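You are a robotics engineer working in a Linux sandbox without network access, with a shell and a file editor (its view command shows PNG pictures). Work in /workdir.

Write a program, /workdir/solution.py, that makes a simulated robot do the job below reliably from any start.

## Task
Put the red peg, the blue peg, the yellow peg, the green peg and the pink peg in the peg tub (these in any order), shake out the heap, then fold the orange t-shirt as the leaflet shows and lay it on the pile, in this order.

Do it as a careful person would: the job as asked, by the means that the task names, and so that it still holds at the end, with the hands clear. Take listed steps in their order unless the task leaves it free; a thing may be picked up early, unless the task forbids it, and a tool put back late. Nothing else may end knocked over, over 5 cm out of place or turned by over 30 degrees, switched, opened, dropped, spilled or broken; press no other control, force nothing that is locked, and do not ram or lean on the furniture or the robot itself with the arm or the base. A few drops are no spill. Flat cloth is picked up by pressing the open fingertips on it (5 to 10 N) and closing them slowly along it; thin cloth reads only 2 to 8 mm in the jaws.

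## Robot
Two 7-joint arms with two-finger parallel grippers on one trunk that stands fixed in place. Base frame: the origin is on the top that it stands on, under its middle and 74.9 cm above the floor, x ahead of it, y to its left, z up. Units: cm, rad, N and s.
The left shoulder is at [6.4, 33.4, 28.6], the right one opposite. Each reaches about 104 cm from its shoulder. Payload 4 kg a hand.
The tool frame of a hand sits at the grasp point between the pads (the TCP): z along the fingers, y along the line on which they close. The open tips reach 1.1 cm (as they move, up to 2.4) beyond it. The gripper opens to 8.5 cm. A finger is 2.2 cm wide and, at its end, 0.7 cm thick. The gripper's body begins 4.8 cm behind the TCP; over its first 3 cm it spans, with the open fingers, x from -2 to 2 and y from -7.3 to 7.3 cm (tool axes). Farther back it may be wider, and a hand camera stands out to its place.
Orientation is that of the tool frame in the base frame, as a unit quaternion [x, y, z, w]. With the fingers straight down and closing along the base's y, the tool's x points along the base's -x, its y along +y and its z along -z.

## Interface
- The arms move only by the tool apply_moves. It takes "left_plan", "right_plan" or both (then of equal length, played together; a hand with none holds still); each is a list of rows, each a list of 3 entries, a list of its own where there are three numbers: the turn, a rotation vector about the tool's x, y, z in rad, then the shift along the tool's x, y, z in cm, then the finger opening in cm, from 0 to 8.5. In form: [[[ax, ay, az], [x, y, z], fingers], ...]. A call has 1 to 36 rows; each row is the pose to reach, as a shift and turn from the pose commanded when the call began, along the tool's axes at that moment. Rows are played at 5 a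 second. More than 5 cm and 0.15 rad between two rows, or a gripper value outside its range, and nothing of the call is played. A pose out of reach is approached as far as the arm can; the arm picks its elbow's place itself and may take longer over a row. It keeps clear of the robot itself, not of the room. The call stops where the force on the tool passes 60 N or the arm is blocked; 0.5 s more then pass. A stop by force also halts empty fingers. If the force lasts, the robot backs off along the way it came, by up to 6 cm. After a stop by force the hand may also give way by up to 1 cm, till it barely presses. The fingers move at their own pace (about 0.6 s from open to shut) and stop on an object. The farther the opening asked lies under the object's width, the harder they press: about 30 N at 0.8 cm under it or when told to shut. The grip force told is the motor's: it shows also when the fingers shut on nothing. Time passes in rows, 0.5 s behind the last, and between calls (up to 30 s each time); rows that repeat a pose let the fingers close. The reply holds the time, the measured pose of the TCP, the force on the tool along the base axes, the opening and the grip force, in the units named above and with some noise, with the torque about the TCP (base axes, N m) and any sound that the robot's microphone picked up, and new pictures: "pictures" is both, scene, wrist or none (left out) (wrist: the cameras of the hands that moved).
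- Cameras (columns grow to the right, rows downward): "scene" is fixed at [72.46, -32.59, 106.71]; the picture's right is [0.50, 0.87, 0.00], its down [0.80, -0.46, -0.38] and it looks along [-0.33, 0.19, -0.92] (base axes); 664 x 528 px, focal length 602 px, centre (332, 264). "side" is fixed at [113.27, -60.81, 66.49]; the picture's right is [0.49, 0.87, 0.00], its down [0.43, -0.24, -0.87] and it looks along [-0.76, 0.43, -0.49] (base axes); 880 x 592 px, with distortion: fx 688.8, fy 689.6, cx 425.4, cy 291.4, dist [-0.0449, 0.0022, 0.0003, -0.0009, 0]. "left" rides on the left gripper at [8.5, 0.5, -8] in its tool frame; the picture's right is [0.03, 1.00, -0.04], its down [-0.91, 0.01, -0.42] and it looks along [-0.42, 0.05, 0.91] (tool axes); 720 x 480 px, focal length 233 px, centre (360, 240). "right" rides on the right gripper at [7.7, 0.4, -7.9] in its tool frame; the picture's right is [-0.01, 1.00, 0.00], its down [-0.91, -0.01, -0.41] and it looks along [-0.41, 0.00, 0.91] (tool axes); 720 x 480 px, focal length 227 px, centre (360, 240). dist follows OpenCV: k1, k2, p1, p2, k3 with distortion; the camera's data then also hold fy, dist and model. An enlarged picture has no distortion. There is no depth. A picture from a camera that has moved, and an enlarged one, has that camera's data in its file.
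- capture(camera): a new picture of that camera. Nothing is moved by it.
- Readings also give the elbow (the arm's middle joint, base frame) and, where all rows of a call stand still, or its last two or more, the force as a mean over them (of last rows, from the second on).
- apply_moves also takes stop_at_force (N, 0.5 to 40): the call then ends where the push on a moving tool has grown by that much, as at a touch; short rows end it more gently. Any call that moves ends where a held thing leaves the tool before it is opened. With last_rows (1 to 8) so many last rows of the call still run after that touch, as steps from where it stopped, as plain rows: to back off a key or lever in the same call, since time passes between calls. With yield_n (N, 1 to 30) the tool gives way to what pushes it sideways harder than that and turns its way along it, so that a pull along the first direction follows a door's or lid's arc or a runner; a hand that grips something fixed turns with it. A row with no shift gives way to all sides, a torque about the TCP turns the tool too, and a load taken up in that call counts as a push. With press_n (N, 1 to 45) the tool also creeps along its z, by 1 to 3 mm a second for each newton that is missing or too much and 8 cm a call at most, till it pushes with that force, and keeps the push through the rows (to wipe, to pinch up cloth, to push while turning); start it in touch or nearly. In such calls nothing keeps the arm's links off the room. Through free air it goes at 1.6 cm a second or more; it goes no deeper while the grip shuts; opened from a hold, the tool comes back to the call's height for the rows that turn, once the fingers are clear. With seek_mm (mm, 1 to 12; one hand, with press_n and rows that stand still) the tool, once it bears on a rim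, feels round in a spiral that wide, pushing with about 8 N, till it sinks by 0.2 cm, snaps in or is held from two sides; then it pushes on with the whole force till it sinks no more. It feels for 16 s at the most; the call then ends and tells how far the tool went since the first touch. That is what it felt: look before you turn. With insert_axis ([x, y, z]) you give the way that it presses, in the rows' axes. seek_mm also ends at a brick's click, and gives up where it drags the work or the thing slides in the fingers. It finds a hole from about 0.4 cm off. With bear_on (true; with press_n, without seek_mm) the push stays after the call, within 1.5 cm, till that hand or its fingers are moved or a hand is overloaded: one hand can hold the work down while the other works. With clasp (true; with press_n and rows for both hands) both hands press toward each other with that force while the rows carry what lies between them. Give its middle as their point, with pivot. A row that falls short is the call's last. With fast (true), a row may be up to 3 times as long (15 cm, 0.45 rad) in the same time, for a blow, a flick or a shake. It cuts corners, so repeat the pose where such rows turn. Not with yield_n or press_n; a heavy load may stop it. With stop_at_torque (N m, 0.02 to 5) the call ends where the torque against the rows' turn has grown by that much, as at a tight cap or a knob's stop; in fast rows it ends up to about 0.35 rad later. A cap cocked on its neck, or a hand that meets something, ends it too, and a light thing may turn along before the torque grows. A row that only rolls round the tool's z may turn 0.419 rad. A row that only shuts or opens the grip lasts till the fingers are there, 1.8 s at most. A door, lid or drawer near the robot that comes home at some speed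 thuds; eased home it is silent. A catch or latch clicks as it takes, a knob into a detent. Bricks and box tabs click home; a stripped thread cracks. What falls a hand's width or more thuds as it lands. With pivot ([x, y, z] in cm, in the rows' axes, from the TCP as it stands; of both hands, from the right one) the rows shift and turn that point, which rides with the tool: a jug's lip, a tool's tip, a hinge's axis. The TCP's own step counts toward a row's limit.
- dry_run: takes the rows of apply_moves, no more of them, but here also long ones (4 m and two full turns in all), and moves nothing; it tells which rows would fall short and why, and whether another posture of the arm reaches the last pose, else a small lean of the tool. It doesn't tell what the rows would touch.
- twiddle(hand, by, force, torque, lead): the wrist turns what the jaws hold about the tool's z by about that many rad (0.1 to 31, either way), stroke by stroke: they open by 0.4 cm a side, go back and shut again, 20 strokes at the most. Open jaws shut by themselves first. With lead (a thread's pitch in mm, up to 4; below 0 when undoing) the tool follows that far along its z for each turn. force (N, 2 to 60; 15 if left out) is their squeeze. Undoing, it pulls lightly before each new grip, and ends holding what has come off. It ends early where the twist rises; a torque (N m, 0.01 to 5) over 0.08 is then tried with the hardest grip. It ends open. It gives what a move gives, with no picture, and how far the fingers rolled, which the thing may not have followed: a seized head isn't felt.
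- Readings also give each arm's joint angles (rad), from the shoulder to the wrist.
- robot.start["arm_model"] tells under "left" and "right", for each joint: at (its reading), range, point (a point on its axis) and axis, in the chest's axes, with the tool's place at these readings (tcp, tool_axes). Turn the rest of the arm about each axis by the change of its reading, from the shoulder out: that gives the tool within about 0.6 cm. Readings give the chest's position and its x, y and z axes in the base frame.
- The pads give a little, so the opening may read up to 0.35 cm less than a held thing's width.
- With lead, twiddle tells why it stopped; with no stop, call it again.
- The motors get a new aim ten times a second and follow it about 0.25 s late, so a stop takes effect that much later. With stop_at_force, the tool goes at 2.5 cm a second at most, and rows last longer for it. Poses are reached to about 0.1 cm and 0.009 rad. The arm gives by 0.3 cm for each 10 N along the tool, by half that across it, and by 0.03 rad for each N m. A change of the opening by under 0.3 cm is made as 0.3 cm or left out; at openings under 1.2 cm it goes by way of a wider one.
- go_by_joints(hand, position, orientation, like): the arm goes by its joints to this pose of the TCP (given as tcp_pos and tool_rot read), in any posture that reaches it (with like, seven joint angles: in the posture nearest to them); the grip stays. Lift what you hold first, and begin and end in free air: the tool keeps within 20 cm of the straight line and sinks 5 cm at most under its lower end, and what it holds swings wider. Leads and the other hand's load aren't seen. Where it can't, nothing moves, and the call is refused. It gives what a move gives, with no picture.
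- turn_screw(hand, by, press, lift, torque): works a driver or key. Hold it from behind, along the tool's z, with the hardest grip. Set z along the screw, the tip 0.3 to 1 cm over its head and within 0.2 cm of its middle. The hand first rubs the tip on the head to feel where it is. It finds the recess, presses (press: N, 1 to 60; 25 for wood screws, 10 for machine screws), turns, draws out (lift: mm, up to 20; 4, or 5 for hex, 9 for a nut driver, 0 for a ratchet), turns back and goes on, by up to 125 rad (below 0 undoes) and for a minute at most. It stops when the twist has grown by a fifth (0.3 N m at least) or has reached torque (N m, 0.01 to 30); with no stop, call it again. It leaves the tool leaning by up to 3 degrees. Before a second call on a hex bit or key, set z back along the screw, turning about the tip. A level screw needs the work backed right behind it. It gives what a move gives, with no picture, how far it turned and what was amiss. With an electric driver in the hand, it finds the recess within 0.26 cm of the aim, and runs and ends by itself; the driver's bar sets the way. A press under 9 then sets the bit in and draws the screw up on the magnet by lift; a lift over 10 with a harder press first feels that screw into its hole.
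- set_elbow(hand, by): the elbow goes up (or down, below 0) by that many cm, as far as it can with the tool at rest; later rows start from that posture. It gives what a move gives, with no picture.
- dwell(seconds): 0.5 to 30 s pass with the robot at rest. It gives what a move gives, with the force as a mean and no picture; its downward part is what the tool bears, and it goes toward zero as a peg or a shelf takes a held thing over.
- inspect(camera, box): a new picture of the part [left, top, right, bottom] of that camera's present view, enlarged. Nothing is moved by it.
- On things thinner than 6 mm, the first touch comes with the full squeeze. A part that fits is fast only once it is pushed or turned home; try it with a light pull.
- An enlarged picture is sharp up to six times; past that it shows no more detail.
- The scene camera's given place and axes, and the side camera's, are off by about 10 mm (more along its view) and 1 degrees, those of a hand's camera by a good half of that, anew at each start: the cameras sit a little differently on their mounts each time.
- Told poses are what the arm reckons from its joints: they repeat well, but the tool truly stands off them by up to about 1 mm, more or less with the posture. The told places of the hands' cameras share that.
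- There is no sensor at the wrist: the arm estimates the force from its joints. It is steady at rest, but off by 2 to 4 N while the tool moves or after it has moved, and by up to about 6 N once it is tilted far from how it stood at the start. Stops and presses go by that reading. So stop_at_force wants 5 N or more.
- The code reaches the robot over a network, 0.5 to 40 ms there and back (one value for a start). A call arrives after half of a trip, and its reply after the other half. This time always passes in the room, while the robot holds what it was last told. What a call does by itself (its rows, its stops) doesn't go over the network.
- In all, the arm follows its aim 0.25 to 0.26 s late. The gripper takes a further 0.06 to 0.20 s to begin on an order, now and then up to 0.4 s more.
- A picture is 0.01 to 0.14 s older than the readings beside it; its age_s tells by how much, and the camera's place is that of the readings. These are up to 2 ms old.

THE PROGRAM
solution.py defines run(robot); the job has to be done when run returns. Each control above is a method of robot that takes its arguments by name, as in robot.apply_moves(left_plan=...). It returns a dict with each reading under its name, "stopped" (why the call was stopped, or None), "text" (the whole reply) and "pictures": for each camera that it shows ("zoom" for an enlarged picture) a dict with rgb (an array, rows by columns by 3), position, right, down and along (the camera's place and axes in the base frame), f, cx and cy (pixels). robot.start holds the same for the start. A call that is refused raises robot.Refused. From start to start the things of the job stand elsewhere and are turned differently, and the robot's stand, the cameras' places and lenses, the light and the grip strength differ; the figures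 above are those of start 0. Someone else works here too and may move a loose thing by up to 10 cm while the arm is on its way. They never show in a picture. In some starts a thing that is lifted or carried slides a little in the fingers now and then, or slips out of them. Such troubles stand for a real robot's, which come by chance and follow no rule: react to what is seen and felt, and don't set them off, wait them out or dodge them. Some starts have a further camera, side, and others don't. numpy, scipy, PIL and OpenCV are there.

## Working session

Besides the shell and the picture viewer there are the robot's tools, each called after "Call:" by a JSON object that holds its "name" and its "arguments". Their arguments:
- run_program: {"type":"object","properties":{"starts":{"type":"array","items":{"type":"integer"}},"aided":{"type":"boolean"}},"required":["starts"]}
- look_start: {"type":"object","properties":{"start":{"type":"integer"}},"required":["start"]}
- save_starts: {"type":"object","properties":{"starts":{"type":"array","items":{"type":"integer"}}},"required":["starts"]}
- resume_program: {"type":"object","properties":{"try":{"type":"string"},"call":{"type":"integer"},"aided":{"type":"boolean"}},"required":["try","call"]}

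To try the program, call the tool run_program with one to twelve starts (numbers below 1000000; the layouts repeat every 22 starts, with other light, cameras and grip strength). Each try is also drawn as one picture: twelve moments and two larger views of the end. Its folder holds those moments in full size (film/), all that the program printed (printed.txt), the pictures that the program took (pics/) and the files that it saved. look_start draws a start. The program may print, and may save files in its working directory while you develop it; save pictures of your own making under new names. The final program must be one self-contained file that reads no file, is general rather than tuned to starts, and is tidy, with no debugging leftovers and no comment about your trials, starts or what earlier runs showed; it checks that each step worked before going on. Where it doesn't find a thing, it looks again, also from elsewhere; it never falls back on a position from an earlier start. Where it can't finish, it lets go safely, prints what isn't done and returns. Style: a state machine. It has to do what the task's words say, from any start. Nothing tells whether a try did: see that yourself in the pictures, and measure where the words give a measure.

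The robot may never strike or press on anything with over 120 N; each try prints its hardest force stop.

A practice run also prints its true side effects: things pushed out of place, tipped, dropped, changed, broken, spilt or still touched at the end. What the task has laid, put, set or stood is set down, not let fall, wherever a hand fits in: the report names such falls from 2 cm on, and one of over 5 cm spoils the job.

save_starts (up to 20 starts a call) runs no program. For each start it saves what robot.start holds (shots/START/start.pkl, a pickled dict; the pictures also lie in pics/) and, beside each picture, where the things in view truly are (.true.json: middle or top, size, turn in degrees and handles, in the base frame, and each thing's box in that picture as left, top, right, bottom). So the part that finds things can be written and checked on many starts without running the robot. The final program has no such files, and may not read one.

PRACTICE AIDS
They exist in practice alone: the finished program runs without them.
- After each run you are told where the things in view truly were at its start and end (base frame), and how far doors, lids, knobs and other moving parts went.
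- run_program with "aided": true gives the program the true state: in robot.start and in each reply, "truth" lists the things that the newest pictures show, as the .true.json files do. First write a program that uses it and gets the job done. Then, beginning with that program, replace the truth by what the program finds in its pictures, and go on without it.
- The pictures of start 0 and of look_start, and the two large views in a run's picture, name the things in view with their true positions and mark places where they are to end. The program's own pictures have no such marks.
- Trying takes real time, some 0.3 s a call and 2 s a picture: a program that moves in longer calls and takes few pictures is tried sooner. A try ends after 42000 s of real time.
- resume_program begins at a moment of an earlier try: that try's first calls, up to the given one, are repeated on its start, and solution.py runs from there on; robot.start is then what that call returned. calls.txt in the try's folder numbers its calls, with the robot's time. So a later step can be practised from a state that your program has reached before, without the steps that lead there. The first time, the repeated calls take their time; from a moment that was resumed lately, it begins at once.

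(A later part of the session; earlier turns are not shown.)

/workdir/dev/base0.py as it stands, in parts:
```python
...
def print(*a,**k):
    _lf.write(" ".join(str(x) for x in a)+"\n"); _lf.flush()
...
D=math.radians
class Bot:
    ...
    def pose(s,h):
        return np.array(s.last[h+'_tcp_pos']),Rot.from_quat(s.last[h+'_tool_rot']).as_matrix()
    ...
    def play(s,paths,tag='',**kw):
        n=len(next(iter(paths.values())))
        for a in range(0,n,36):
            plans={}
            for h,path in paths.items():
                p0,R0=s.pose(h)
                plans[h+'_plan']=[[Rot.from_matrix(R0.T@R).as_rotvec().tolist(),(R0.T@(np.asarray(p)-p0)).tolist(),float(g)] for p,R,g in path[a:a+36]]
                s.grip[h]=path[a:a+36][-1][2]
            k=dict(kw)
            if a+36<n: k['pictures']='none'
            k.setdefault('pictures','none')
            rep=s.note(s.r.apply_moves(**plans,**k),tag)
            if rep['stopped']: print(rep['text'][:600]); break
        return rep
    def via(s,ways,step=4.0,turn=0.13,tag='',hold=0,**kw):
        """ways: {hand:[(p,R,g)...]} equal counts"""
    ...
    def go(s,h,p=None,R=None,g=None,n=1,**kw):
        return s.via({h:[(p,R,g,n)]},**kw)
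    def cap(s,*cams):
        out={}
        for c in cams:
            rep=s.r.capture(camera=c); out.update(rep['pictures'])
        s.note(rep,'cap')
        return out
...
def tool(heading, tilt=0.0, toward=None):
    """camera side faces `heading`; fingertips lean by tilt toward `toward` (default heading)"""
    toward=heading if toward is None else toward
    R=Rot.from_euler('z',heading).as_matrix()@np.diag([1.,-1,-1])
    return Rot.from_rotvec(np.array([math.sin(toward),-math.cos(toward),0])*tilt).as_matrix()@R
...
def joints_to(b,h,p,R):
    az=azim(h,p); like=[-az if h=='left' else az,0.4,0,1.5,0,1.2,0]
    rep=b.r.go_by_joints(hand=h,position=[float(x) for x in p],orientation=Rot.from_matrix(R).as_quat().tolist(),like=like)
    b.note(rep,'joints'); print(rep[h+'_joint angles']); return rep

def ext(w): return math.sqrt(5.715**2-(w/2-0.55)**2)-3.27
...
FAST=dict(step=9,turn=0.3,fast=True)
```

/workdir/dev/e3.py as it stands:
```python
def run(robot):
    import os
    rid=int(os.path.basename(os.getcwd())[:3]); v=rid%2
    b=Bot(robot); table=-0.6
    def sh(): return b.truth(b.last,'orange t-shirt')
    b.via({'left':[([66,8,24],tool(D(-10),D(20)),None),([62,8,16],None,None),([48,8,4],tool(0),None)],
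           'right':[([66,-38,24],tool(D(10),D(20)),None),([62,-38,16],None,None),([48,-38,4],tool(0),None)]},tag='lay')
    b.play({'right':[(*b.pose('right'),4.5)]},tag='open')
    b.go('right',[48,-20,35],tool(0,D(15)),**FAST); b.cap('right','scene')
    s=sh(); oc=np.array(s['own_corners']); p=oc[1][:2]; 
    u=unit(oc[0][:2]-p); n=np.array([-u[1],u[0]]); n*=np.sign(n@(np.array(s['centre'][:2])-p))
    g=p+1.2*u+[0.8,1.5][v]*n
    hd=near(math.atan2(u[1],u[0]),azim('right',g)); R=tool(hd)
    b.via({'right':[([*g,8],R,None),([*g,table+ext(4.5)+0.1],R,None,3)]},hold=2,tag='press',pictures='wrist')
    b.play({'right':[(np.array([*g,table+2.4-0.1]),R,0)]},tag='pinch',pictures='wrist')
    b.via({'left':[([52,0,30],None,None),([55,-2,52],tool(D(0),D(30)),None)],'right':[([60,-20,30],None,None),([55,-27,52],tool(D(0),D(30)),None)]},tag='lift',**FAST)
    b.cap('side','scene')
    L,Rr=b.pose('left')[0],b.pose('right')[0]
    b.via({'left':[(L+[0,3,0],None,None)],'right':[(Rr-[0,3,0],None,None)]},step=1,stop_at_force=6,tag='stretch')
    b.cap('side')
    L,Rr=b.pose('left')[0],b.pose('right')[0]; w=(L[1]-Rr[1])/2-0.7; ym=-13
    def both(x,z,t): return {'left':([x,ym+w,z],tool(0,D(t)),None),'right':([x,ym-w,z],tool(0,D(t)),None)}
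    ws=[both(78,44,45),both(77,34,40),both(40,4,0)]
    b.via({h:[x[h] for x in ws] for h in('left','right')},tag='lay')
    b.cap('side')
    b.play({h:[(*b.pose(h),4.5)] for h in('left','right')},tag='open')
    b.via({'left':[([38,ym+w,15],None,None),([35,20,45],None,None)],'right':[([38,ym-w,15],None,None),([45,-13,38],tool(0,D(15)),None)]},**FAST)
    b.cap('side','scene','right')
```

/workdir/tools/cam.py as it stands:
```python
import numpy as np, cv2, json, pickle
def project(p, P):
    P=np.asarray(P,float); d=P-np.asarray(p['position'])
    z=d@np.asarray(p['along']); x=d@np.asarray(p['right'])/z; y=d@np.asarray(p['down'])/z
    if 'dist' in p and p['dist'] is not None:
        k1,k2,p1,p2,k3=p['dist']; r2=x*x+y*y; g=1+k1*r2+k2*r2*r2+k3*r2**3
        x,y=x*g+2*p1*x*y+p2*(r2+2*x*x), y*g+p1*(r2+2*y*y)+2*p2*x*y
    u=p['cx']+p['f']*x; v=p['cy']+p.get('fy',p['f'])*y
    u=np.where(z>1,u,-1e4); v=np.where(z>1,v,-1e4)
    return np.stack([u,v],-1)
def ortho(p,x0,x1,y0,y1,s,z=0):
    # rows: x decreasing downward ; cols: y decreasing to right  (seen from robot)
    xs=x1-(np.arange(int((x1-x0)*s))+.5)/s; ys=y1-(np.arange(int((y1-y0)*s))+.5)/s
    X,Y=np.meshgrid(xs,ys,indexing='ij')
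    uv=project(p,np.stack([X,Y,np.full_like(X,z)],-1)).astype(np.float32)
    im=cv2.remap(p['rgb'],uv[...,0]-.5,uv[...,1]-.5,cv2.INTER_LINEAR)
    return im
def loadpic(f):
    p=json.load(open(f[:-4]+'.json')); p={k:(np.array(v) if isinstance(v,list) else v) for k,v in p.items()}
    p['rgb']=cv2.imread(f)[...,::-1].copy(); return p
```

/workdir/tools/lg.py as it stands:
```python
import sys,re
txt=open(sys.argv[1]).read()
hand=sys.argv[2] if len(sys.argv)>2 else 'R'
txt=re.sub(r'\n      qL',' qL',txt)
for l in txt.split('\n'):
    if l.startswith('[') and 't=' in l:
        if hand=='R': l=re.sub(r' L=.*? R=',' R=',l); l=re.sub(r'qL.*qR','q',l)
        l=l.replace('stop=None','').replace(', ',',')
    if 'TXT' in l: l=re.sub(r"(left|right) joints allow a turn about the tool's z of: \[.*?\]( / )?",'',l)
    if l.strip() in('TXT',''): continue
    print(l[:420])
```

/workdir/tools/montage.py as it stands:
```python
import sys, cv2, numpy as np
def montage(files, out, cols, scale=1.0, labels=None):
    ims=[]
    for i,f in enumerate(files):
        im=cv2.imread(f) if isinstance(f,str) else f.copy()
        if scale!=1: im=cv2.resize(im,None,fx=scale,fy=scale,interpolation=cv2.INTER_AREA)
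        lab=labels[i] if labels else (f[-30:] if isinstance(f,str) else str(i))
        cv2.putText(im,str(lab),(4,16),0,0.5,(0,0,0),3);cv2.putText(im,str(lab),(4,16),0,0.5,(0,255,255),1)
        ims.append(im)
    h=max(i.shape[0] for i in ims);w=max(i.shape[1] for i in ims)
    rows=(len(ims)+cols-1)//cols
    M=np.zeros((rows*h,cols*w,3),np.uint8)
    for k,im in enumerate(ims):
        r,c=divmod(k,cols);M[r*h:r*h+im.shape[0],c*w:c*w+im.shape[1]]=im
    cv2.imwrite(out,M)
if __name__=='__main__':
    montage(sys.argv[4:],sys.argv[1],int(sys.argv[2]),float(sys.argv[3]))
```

View /workdir/view/a.png

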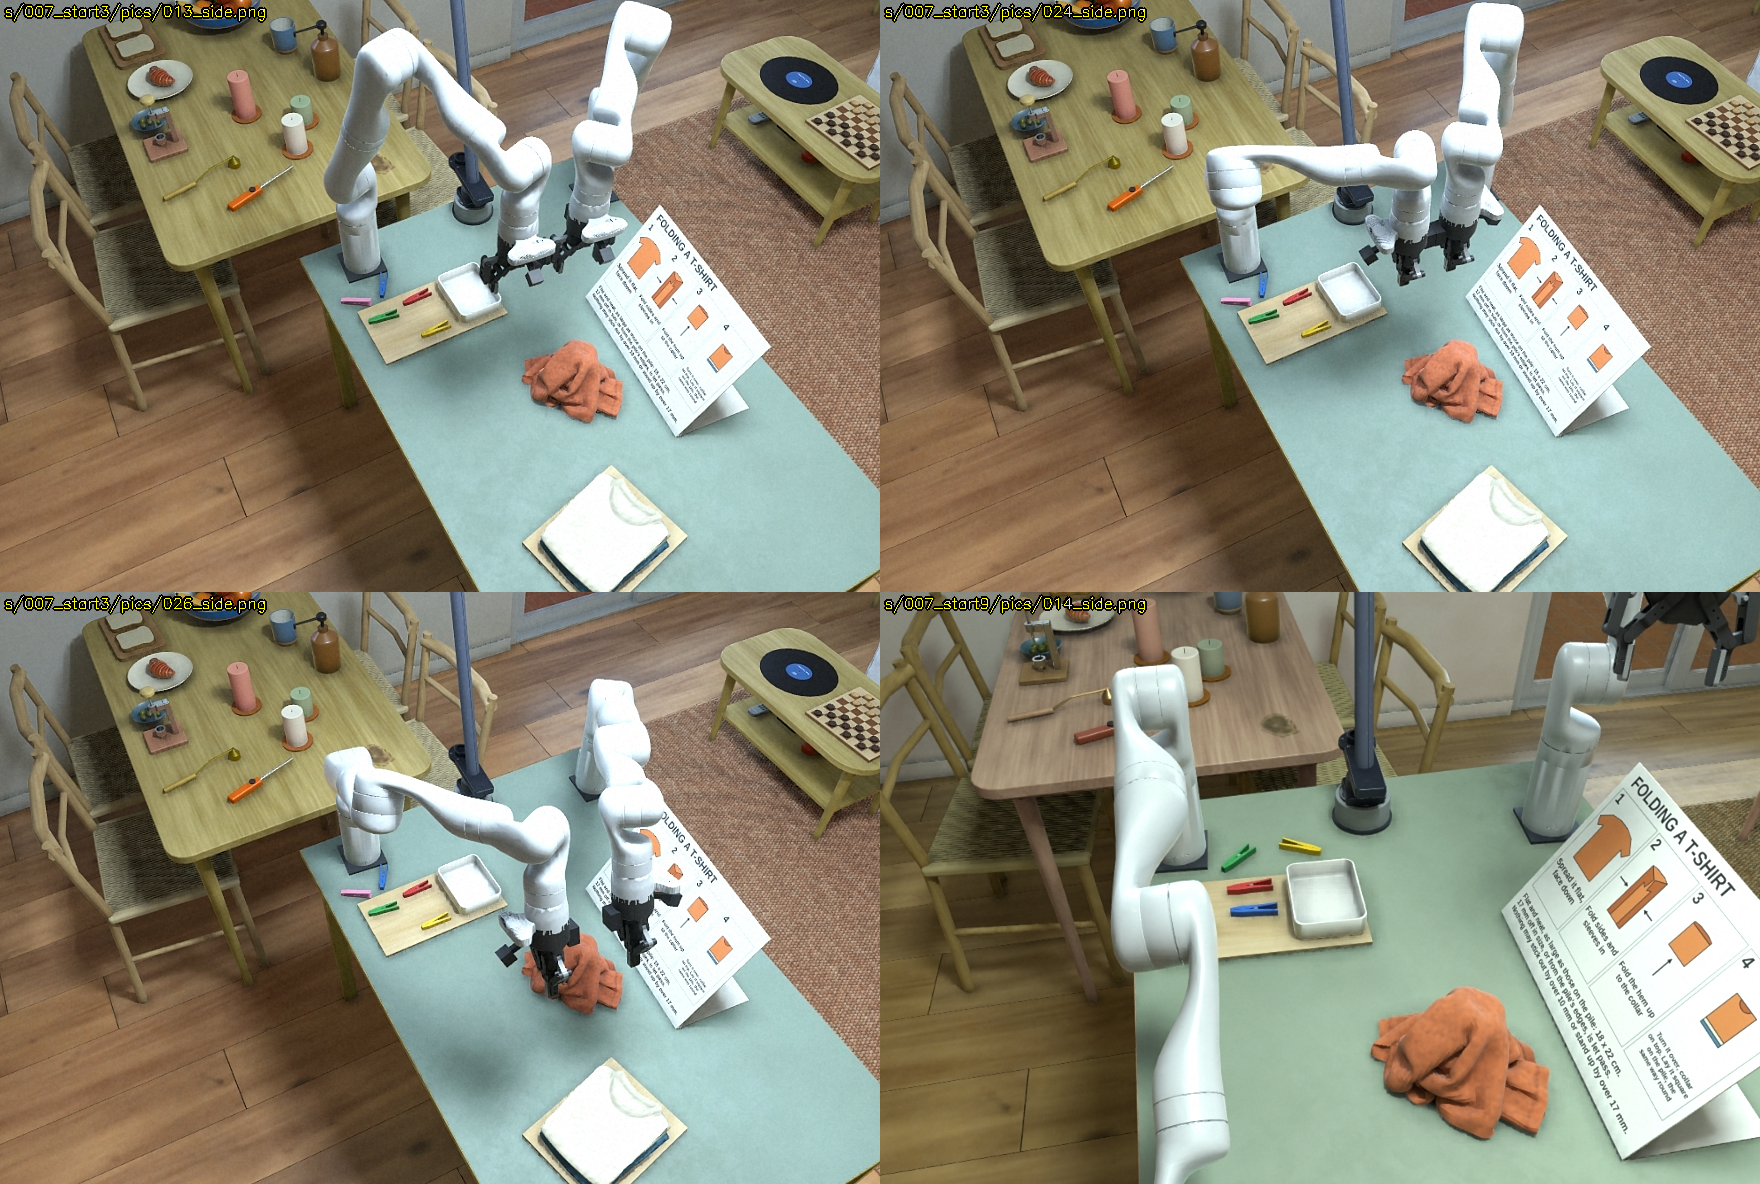

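```bash
cd /workdir; grep -A1 qL runs/004_start3/printed.txt | head -2; python3 - <<'E'
s=open('dev/e3.py').read()
s=s.replace("b.go('right',[48,-20,35],tool(0,D(15)),**FAST); b.cap('right','scene')","b.go('right',[48,-36,20],None,**FAST); joints_to(b,'right',[55,-20,30],tool(0,D(15)))")
s=s.replace("v=rid%2","v=0")
open('dev/e3.py','w').write(s)
E
cat dev/base0.py dev/e3.py > solution.py
```

```text
(no output)
```

Call:
{"name": "resume_program", "arguments": {"try": "004_start3", "call": 27, "aided": true}}

```text
start 3: the program ran to its end; ended at 92 s after 18 calls; force stops 0; side effects: none; picture: runs/008_start3/film.png
truly, at the start (base frame, cm): red peg middle [23.1, -24.8, 0.9], turned 99.0 degrees; peg tub inside top [27.5, -12.9, 0.7], turned 5.0 degrees; blue peg middle [15.6, -30.9, 0.0], turned 156.0 degrees; yellow peg middle [33.9, -24.1, 0.9], turned 96.0 degrees; green peg middle [25.8, -34.3, 0.9], turned 89.0 degrees; pink peg middle [18.1, -38.7, 0.2], turned 62.0 degrees; orange t-shirt middle [59.0, -1.0, 2.6], its own corners (two of the hem, then the upper outer ends) [[59.5, -8.9, -0.4], [58.6, -1.7, -0.4], [68.8, 4.0, -0.5], [51.3, -6.5, -0.5]], the middle of its top edge [61.2, 7.4, -0.1], 21% lying open; folding leaflet middle [59.0, 23.3, 12.7], turned 0.0 degrees; peg tub middle [27.5, -12.9, 2.1], turned 5.0 degrees
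truly, at the end (base frame, cm): red peg middle [23.1, -24.8, 0.9], turned 99.0 degrees; peg tub inside top [27.5, -12.9, 0.7], turned 5.0 degrees; blue peg middle [15.6, -30.9, 0.0], turned 156.0 degrees; yellow peg middle [33.9, -24.1, 0.9], turned 96.0 degrees; green peg middle [25.8, -34.3, 0.9], turned 89.0 degrees; pink peg middle [18.1, -38.7, 0.2], turned 62.0 degrees; orange t-shirt middle [59.3, -16.5, 0.1], its own corners (two of the hem, then the upper outer ends) [[38.9, -0.7, -0.4], [38.2, -26.3, 1.2], [72.4, -28.6, 1.9], [70.1, -1.9, -0.5]], the middle of its top edge [73.9, -20.1, -0.4], 80% lying open; peg tub middle [27.5, -12.9, 2.1], turned 5.0 degrees; peg board middle [28.4, -22.8, -0.1], turned 5.0 degrees; folding leaflet middle [59.0, 23.3, 12.7], turned 0.0 degrees
```

```bash
cd /workdir; python3 tools/lg.py runs/008_start3/log.txt B | grep -v 'TXT taken' | sed 's/qL.*//' | tail -n +5 | cut -c1-220 | grep -v ' cap ' | head -60;  python3 tools/montage.py view/a.png 3 0.75 $(ls runs/008_start3/pics/*.png | tail -9)
```

```text
[  64.6] t=62.5   L=[48.27,8.62,3.95] o=0.21 F=[0.2,0.1,2.4] R=[47.99,-36.17,19.85] o=4.47 F=[0.9,-0.2,0.1] 
       {'centre': [52.7, -14.1, 0.4], 'top_z': 4.3, 'own_corners': [[50.1, 7.7, 0.8], [69.9, -4.4, -0.4], [57.8, -31.6, -0.5], [53.7, -14.5, -0.5]], 'lies_open': 0.52, 'neck': [53.7, -28.0, 2.2]}
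[ 136.7] t=72.5 joints  L=[48.27,8.64,3.96] o=0.21 F=[0.3,0.1,2.4] R=[55.08,-20.02,30.01] o=4.47 F=[-0.2,0.1,-0.9] 
       {'centre': [52.7, -14.1, 0.4], 'top_z': 4.3, 'own_corners': [[50.1, 7.7, 0.8], [69.9, -4.4, -0.4], [57.8, -31.6, -0.5], [53.7, -14.5, -0.5]], 'lies_open': 0.52, 'neck': [53.7, -28.0, 2.2]}
[0.457, 0.312, 0.209, 1.543, 0.007, 1.044, -0.267]
[ 160.1] t=75.6 press  L=[48.27,8.64,3.96] o=0.21 F=[0.2,0.2,2.5] R=[68.42,-4.41,1.85] o=4.47 F=[0.8,0.2,1.4] 
       {'centre': [52.7, -14.1, 0.4], 'top_z': 4.3, 'own_corners': [[50.1, 7.7, 0.8], [69.8, -4.4, -0.4], [57.8, -31.6, -0.5], [53.7, -14.5, -0.5]], 'lies_open': 0.52, 'neck': [53.7, -28.0, 2.2]}
[ 172.0] t=76.8 pinch  L=[48.27,8.64,3.97] o=0.21 F=[0.2,0.2,2.5] R=[68.63,-4.47,2.03] o=0.31 F=[-0.7,-1.0,4.7] 
       {'centre': [53.1, -13.8, 0.4], 'top_z': 4.4, 'own_corners': [[50.2, 7.6, 0.9], [69.4, -4.7, -0.5], [57.8, -31.6, -0.5], [53.7, -14.5, -0.5]], 'lies_open': 0.53, 'neck': [53.9, -27.9, 2.3]}
[ 196.1] t=79.7 lift  L=[54.97,-1.88,51.91] o=0.21 F=[-1.6,-0.8,1.5] R=[55.01,-27.0,51.55] o=0.31 F=[-0.9,1.5,0.1] 
       {'centre': [58.0, -15.8, 29.8], 'top_z': 52.7, 'own_corners': [[58.2, -3.4, 50.3], [57.0, -26.8, 49.8], [64.6, -25.2, 16.3], [53.9, -5.0, 17.0]], 'lies_open': 0.13, 'neck': [55.9, -18.6, 9.7]}
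       {'centre': [58.5, -15.7, 29.8], 'top_z': 52.7, 'own_corners': [[58.2, -3.4, 50.4], [57.0, -26.8, 49.8], [65.7, -24.8, 16.5], [54.6, -5.6, 17.1]], 'lies_open': 0.14, 'neck': [56.6, -18.5, 9.7]}
[ 210.8] t=81.4 stretch stop=stopped in row 3 (right hand): the force on the tool changed by as much as was asked; the commanded pose now lies on the row's line,as far along as the tool got L=[54.83,-0.51,51.86] o=0.21 F
      TXT stopped in row 3 (right hand): the force on the tool changed by as much as was asked; the commanded pose now lies on the row's line, as far along as the tool got
       {'centre': [58.0, -15.9, 30.2], 'top_z': 52.3, 'own_corners': [[58.1, -2.3, 50.3], [57.0, -28.1, 49.7], [63.6, -25.9, 16.1], [54.6, -3.8, 17.6]], 'lies_open': 0.13, 'neck': [55.5, -18.0, 10.3]}
t: 81.4
left_tcp_pos: [54.83, -0.51, 51.86]
left_tool_rot: [0.966, -0.002, 0.259, 0.005]
left_wrist_force: [-2.3, -3.1, 2.7]
left_moment: [-0.32, 0.1, -0.33]
left_opening: 0.21
left_grasp_force: 31.9
left_joint angles: [0.777, 0.443, -0.007, 0.733, 0.354, 1.569, -0.707]
left_elbow: [19.19, 20.7, 66.6]
right_tcp_pos: [55.0, -28.36, 51.46]
right_tool_rot: [0.966, 0.002, 0.259, -0.003]
right_wrist_force: [-0.7, 3.5, 0.0]
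right_moment: [0.38, -0.05, -0.17]
right_opening: 0.31
right_grasp_force: 31.5
right_joint angles: [0.377, 0.075, 0.281, 1.248, 0.026, 1.299, -0.099]
right_elbow: [9.29, -32.29, 
       {'centre': [58.0, -15.9, 30.2], 'top_z': 52.3, 'own_corners': [[58.0, -2.3, 50.3], [57.0, -28.1, 49.7], [63.6, -25.9, 16.1], [54.5, -3.7, 17.7]], 'lies_open': 0.13, 'neck': [55.5, -18.0, 10.3]}
[ 250.2] t=86.4 lay  L=[40.27,0.51,4.22] o=0.21 F=[1.4,-3.1,1.8] R=[40.01,-26.58,4.07] o=0.31 F=[0.5,3.2,0.1] 
       {'centre': [59.3, -16.8, 0.4], 'top_z': 3.9, 'own_corners': [[42.4, -1.1, 1.3], [40.9, -26.4, 1.5], [72.5, -28.6, 1.9], [70.1, -1.9, -0.5]], 'lies_open': 0.75, 'neck': [73.9, -20.1, -0.4]}
       {'centre': [59.3, -16.8, 0.4], 'top_z': 3.9, 'own_corners': [[42.4, -1.1, 1.3], [40.9, -26.4, 1.5], [72.5, -28.6, 1.9], [70.1, -1.9, -0.5]], 'lies_open': 0.75, 'neck': [73.9, -20.1, -0.4]}
[ 264.8] t=88.8 open  L=[40.09,0.61,4.16] o=4.55 F=[0.8,0.7,1.3] R=[39.94,-26.57,4.0] o=4.55 F=[0.1,-0.8,-0.2] 
       {'centre': [59.3, -16.5, 0.2], 'top_z': 3.6, 'own_corners': [[38.9, -0.7, -0.4], [38.8, -26.0, 1.3], [72.4, -28.6, 1.9], [70.1, -1.9, -0.5]], 'lies_open': 0.79, 'neck': [73.9, -20.1, -0.4]}
[ 270.8] t=91.5   L=[35.09,19.97,44.87] o=4.55 F=[1.8,0.6,1.1] R=[44.93,-12.99,38.06] o=4.55 F=[-0.8,-0.3,0.9] 
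       {'centre': [59.3, -16.5, 0.1], 'top_z': 3.6, 'own_corners': [[38.9, -0.7, -0.4], [38.2, -26.3, 1.2], [72.4, -28.6, 1.9], [70.1, -1.9, -0.5]], 'lies_open': 0.8, 'neck': [73.9, -20.1, -0.4]}
       {'centre': [59.3, -16.5, 0.1], 'top_z': 3.6, 'own_corners': [[38.9, -0.7, -0.4], [38.2, -26.3, 1.2], [72.4, -28.6, 1.9], [70.1, -1.9, -0.5]], 'lies_open': 0.8, 'neck': [73.9, -20.1, -0.4]}
```

View /workdir/view/a.png

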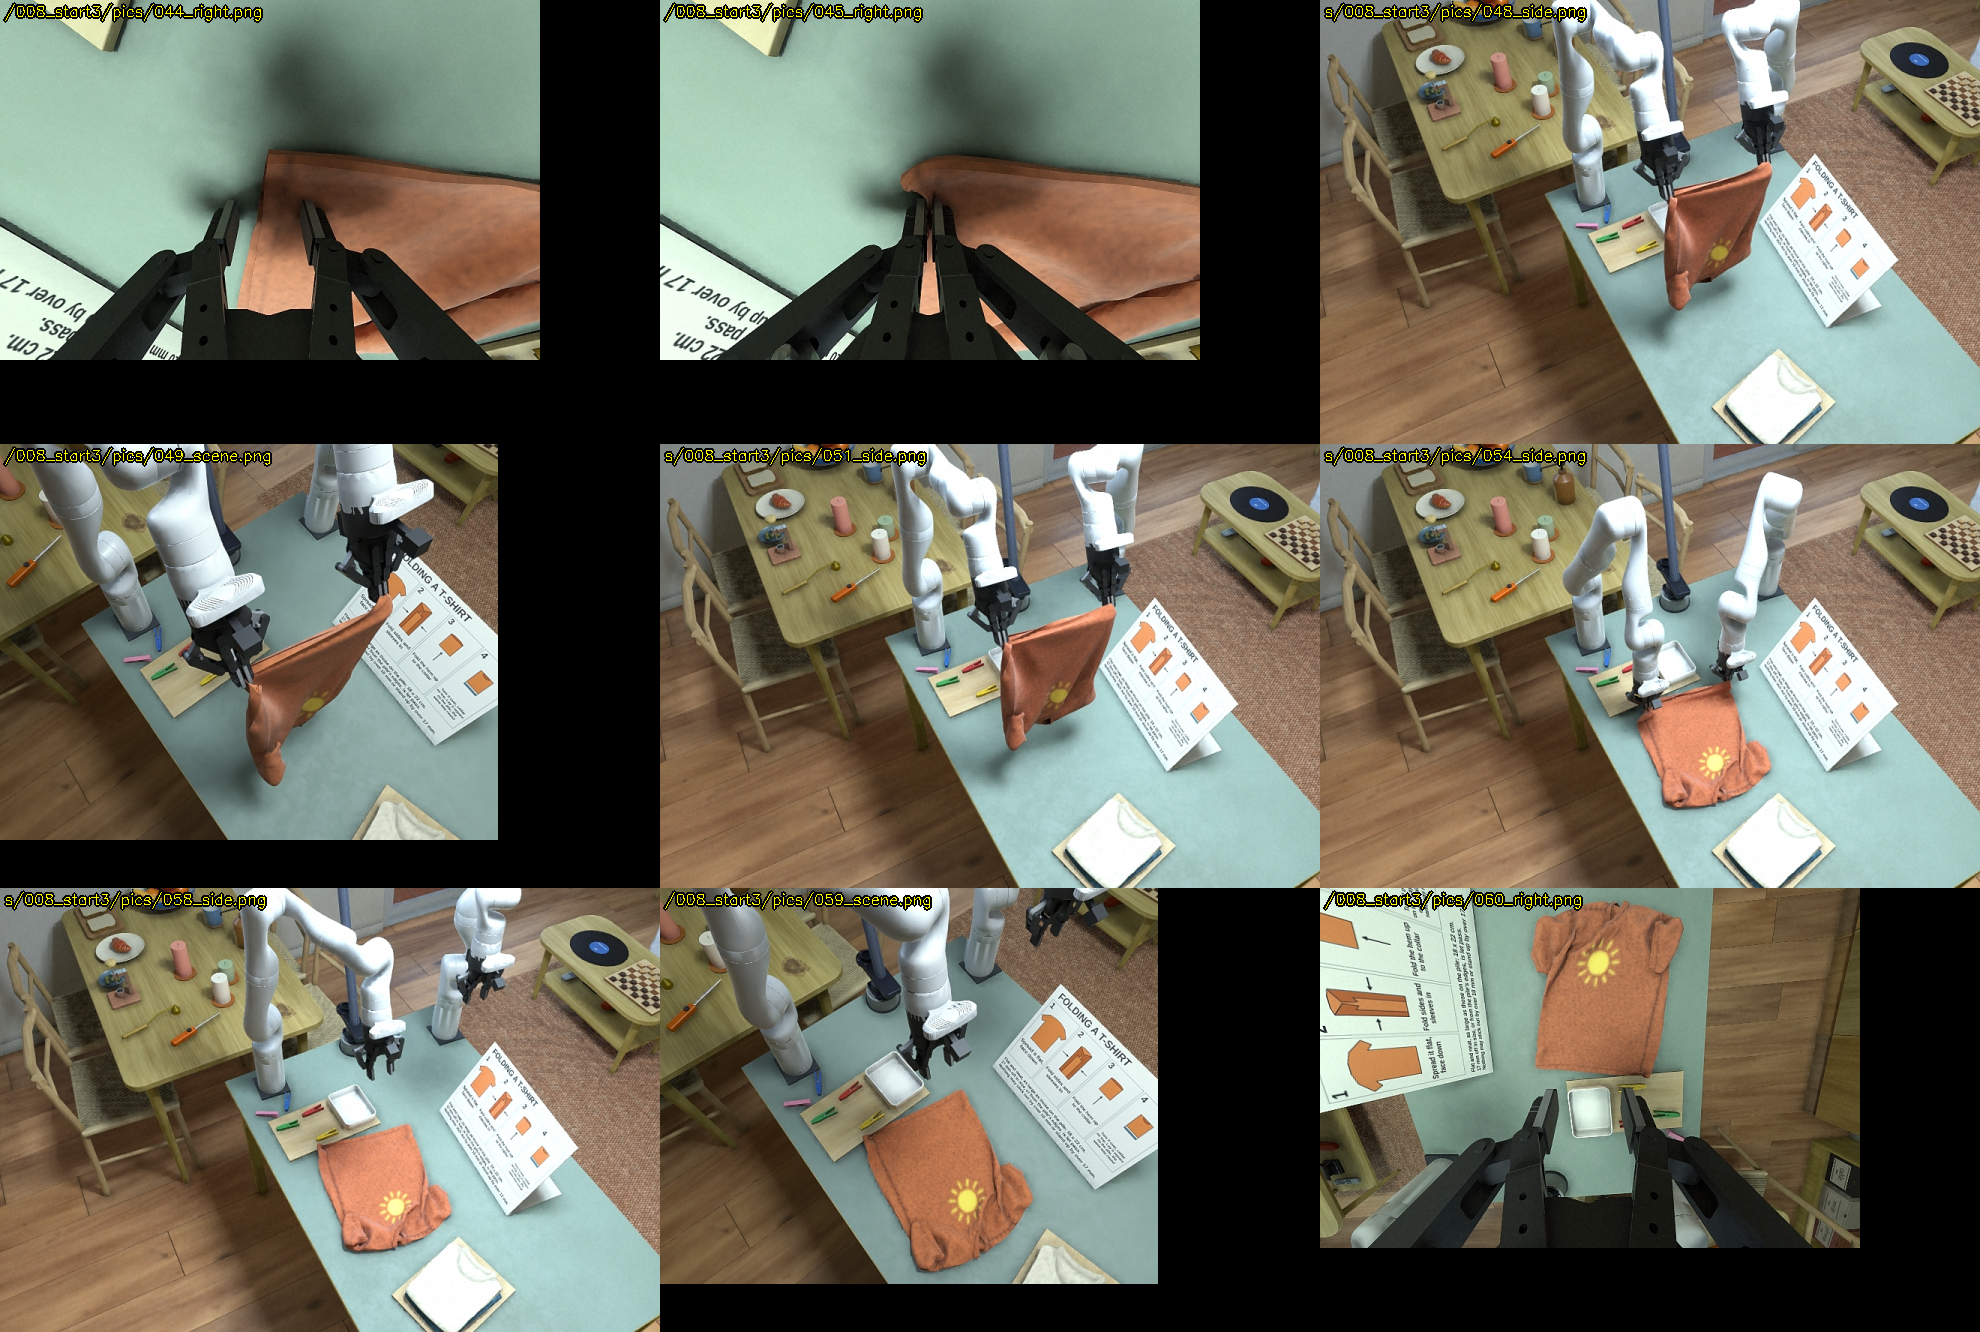

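```bash
cd /workdir; python3 - <<'E'
import sys; sys.path.insert(0,'tools')
from cam import *; from montage import montage
def grid(o,x1,y1,s):
    o=o[...,::-1].copy()
    for k in range(0,o.shape[0],int(5*s)): cv2.line(o,(0,k),(12,k),(0,0,0),1); cv2.putText(o,str(round(x1-k/s)),(14,k+4),0,.4,(0,0,0),1)
    for k in range(0,o.shape[1],int(5*s)): cv2.line(o,(k,o.shape[0]-12),(k,o.shape[0]),(0,0,0),1); cv2.putText(o,str(round(y1-k/s)),(k,o.shape[0]-14),0,.4,(0,0,0),1)
    return o
p=loadpic('runs/008_start3/pics/060_right.png'); a=grid(ortho(p,30,85,-40,15,14,-0.2),85,15,14)
s=pickle.load(open('shots/5/start.pkl','rb')); b=grid(ortho(s['pictures']['scene'],70,110,-25,15,19,4.5),110,15,19)
montage([a,b],'view/a.png',2)
E
```

```text
(no output)
```

View /workdir/view/a.png

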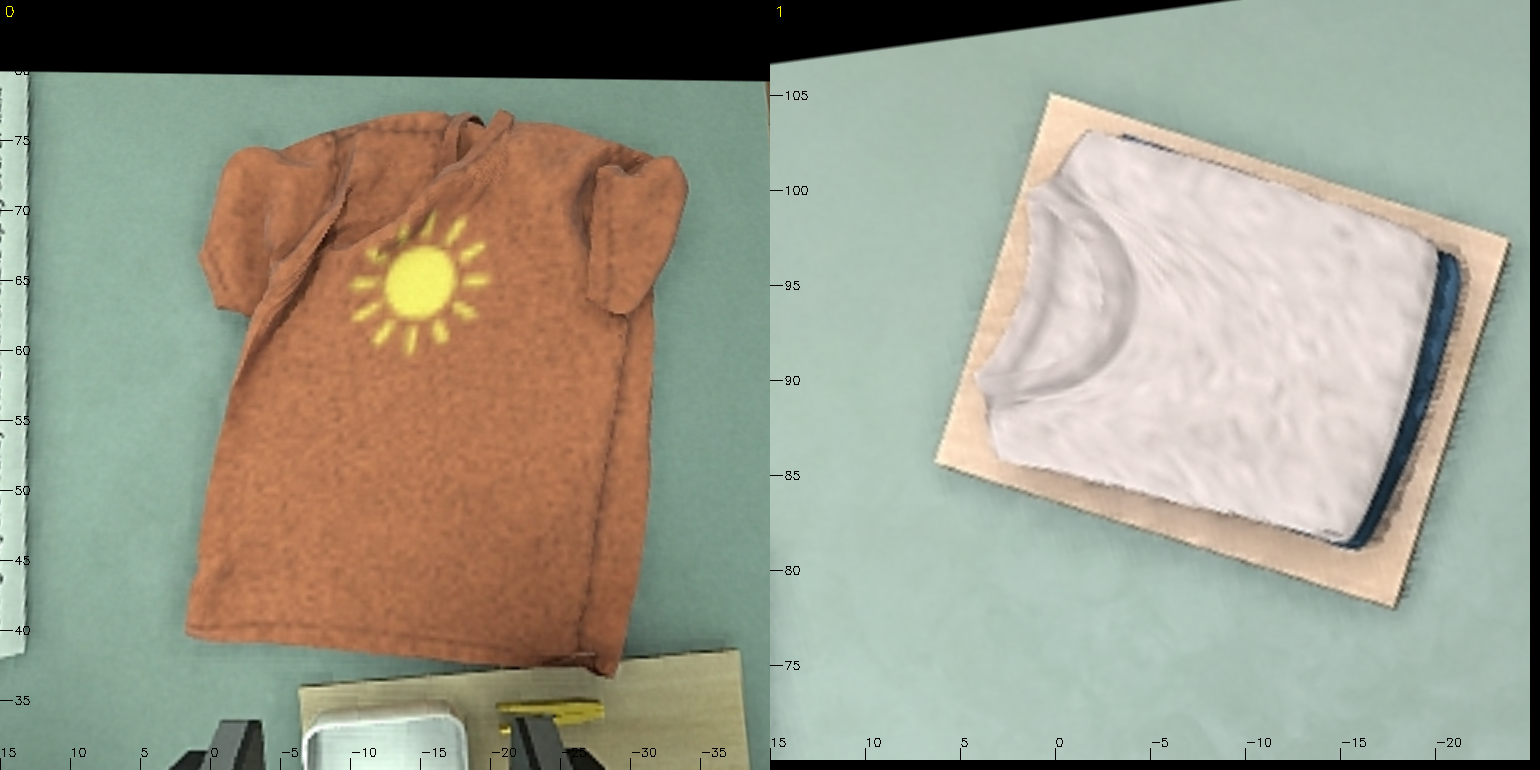

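```bash
cd /workdir; tail -3 runs/008_start3/calls.txt; python3 - <<'E'
s=open('dev/base0.py').read()
s=s.replace("if rep['stopped']: print(rep['text'][:600]); break","if rep['stopped']: break")
s+='''
def pinch(b,spec,table,w=4.5,above=7,lay=0.3,pics='wrist',depth=0.15):
    """spec {hand:(xy,R)}"""
    def z(R,w): return table+ext(w)*abs(R[2,2])+(w/2+0.35)*abs(R[2,1])+1.0*abs(R[2,0])
    b.via({h:[([*g,above],R,w)] for h,(g,R) in spec.items()},tag='above',**FAST)
    b.via({h:[([*g,z(R,w)+lay-depth],R,w,3)] for h,(g,R) in spec.items()},hold=1,tag='press',pictures=pics)
    b.play({h:[(np.array([*g,z(R,0)-depth]),R,0)] for h,(g,R) in spec.items()},tag='pinch',pictures=pics)
def release(b,hands,w=4.5):
    b.play({h:[(*b.pose(h),w)] for h in hands},tag='open')
def zoom(b,cam,box):
    return b.r.inspect(camera=cam,box=box)['pictures']['zoom']
'''
open('dev/base0.py','w').write(s)
E
cat > dev/e5.py <<'E'
def run(robot):
    b=Bot(robot); table=-0.6
    RL=tool(D(90),D(17),D(-31)); RR=tool(D(-90),0)
    b.via({'left':[([60,3,30],RL,None)],'right':[([66,-28,25],RR,None)]},**FAST)
    pinch(b,{'left':([74.6,-8.5],RL),'right':([73.3,-28],RR)},table)
    T=lambda h,t: tool(D(90 if h=='left' else -90),D(t),0)
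    ym=-13
    def both(x,z,t,w): return {'left':([x,ym+w,z],T('left',t),None),'right':([x,ym-w,z],T('right',t),None)}
    def seq(ws,**k): return b.via({h:[x[h] for x in ws] for h in('left','right')},**k)
    seq([both(66,25,15,10),both(58,52,30,11)],tag='lift',**FAST)
    b.cap('side')
    seq([both(58,52,30,16)],step=1.2,stop_at_force=5,tag='stretch')
    w=(b.pose('left')[0][1]-b.pose('right')[0][1])/2-0.6
    b.cap('side')
    ws=[both(58+dx,52+dz,30,w) for dx,dz in [(5,2),(5,2),(-4,-3),(-4,-3)]*3+[(0,0)]]
    seq(ws,fast=True,step=14,tag='shake')
    b.cap('side')
    seq([both(80,48,45,w),both(80,43,45,w),both(77,36,40,w),both(41,4,0,w),both(39,3,0,w)],tag='lay')
    release(b,('left','right'))
    b.via({'left':[([38,ym+w,15],None,None),([35,20,45],tool(0),None)],'right':[([38,ym-w,15],None,None),([50,-13,36],tool(0,D(20)),None)]},**FAST)
    b.cap('side','scene','right'); zoom(b,'right',[200,20,520,300])
E
cat dev/base0.py dev/e5.py > solution.py
```

```text
43 91.5 s capture
44 91.5 s capture
45 91.6 s capture
```

Call:
{"name": "resume_program", "arguments": {"try": "008_start3", "call": 45, "aided": true}}

```text
start 3: the program ran to its end; ended at 126 s after 17 calls; force stops 0; side effects: none; picture: runs/009_start3/film.png
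truly, at the start (base frame, cm): red peg middle [23.1, -24.8, 0.9], turned 99.0 degrees; peg tub inside top [27.5, -12.9, 0.7], turned 5.0 degrees; blue peg middle [15.6, -30.9, 0.0], turned 156.0 degrees; yellow peg middle [33.9, -24.1, 0.9], turned 96.0 degrees; green peg middle [25.8, -34.3, 0.9], turned 89.0 degrees; pink peg middle [18.1, -38.7, 0.2], turned 62.0 degrees; orange t-shirt middle [59.0, -1.0, 2.6], its own corners (two of the hem, then the upper outer ends) [[59.5, -8.9, -0.4], [58.6, -1.7, -0.4], [68.8, 4.0, -0.5], [51.3, -6.5, -0.5]], the middle of its top edge [61.2, 7.4, -0.1], 21% lying open; folding leaflet middle [59.0, 23.3, 12.7], turned 0.0 degrees; peg tub middle [27.5, -12.9, 2.1], turned 5.0 degrees
truly, at the end (base frame, cm): red peg middle [23.1, -24.8, 0.9], turned 99.0 degrees; peg tub inside top [27.5, -12.9, 0.7], turned 5.0 degrees; blue peg middle [15.6, -30.9, 0.0], turned 156.0 degrees; yellow peg middle [33.9, -24.1, 0.9], turned 96.0 degrees; green peg middle [25.8, -34.3, 0.9], turned 89.0 degrees; pink peg middle [18.1, -38.7, 0.2], turned 62.0 degrees; orange t-shirt middle [58.2, -27.0, 0.9], its own corners (two of the hem, then the upper outer ends) [[70.7, -31.8, -0.4], [68.7, -32.5, 0.3], [38.6, -28.9, 1.5], [71.6, -22.9, 2.1]], the middle of its top edge [47.0, -28.9, 1.8], 36% lying open; peg tub middle [27.5, -12.9, 2.1], turned 5.0 degrees; peg board middle [28.4, -22.8, -0.1], turned 5.0 degrees; folding leaflet middle [59.0, 23.3, 12.7], turned 0.0 degrees
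```

```bash
cd /workdir; ls -l --time-style=full-iso runs/009_start3/{solution.py,log.txt} | cut -c30-; cat > tools/lb.py <<'E'
import sys,re
for l in open(sys.argv[1]):
    l=l.rstrip()
    if l.startswith('[') and 't=' in l and ' cap ' not in l: print(re.sub(r'stop=stopped.*? L=','STOP L=',l).replace('stop=None','').replace(', ',','))
    if 'TXT' in l:
        l=re.sub(r"(left|right) joints allow a turn about the tool's z of: \[.*?\]( / )?",'',l)
        if l.strip() not in('TXT','TXT taken') and 'stopped in' not in l: print(l[:300])
    if l.startswith('#'): print(l)
E
python3 tools/lb.py runs/009_start3/log.txt; python3 tools/montage.py view/a.png 4 0.6 $(ls runs/009_start3/pics/*.png | tail -11)
```

```text
 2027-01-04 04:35:30.246421601 +0000 runs/009_start3/log.txt
 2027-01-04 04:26:29.360391673 +0000 runs/009_start3/solution.py
[   2.0] t=94.3   L=[59.98,3.09,30.11] o=4.55 F=[-0.8,1.5,1.8] R=[66.08,-28.06,25.05] o=4.55 F=[0.7,0.4,-0.1]
[   3.3] t=96.0 above  L=[74.65,-8.46,7.08] o=4.55 F=[0.5,1.8,1.8] R=[73.36,-28.0,7.01] o=4.55 F=[0.4,-0.5,-0.5]
[  10.9] t=97.3 press  L=[74.61,-8.58,2.59] o=4.55 F=[-0.6,0.2,4.2] R=[73.31,-28.0,1.97] o=4.55 F=[0.6,-1.0,2.9]
[  26.0] t=98.8 pinch  L=[74.64,-8.68,2.15] o=0.0 F=[-1.1,0.1,8.8] R=[73.39,-27.88,2.17] o=0.39 F=[-1.6,0.0,10.3]
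[  54.8] t=101.6 lift  L=[58.05,-1.9,51.55] o=0.0 F=[-1.6,0.0,2.0] R=[58.34,-24.07,51.4] o=0.39 F=[-2.2,1.0,0.0]
[  86.7] t=104.9 stretch  L=[57.97,2.98,51.97] o=0.0 F=[-1.8,0.3,3.2] R=[57.96,-28.96,51.93] o=0.39 F=[-0.4,1.5,0.8]
[ 183.5] t=116.0 shake  L=[57.97,2.4,51.95] o=0.0 F=[-0.5,0.2,1.7] R=[58.0,-28.44,52.06] o=0.39 F=[-1.4,0.6,-0.8]
[ 245.0] t=121.5 lay  L=[39.21,2.11,2.98] o=0.0 F=[0.2,0.6,2.4] R=[39.2,-28.27,2.97] o=0.39 F=[1.6,0.8,1.6]
[ 255.6] t=122.8 open  L=[39.2,2.1,2.98] o=4.55 F=[0.3,0.5,2.1] R=[39.14,-28.26,2.89] o=4.47 F=[0.8,0.3,0.8]
[ 268.1] t=126.0   L=[35.01,19.9,45.03] o=4.55 F=[0.0,0.8,0.4] R=[50.14,-13.03,36.03] o=4.47 F=[-1.0,0.7,-0.9]
```

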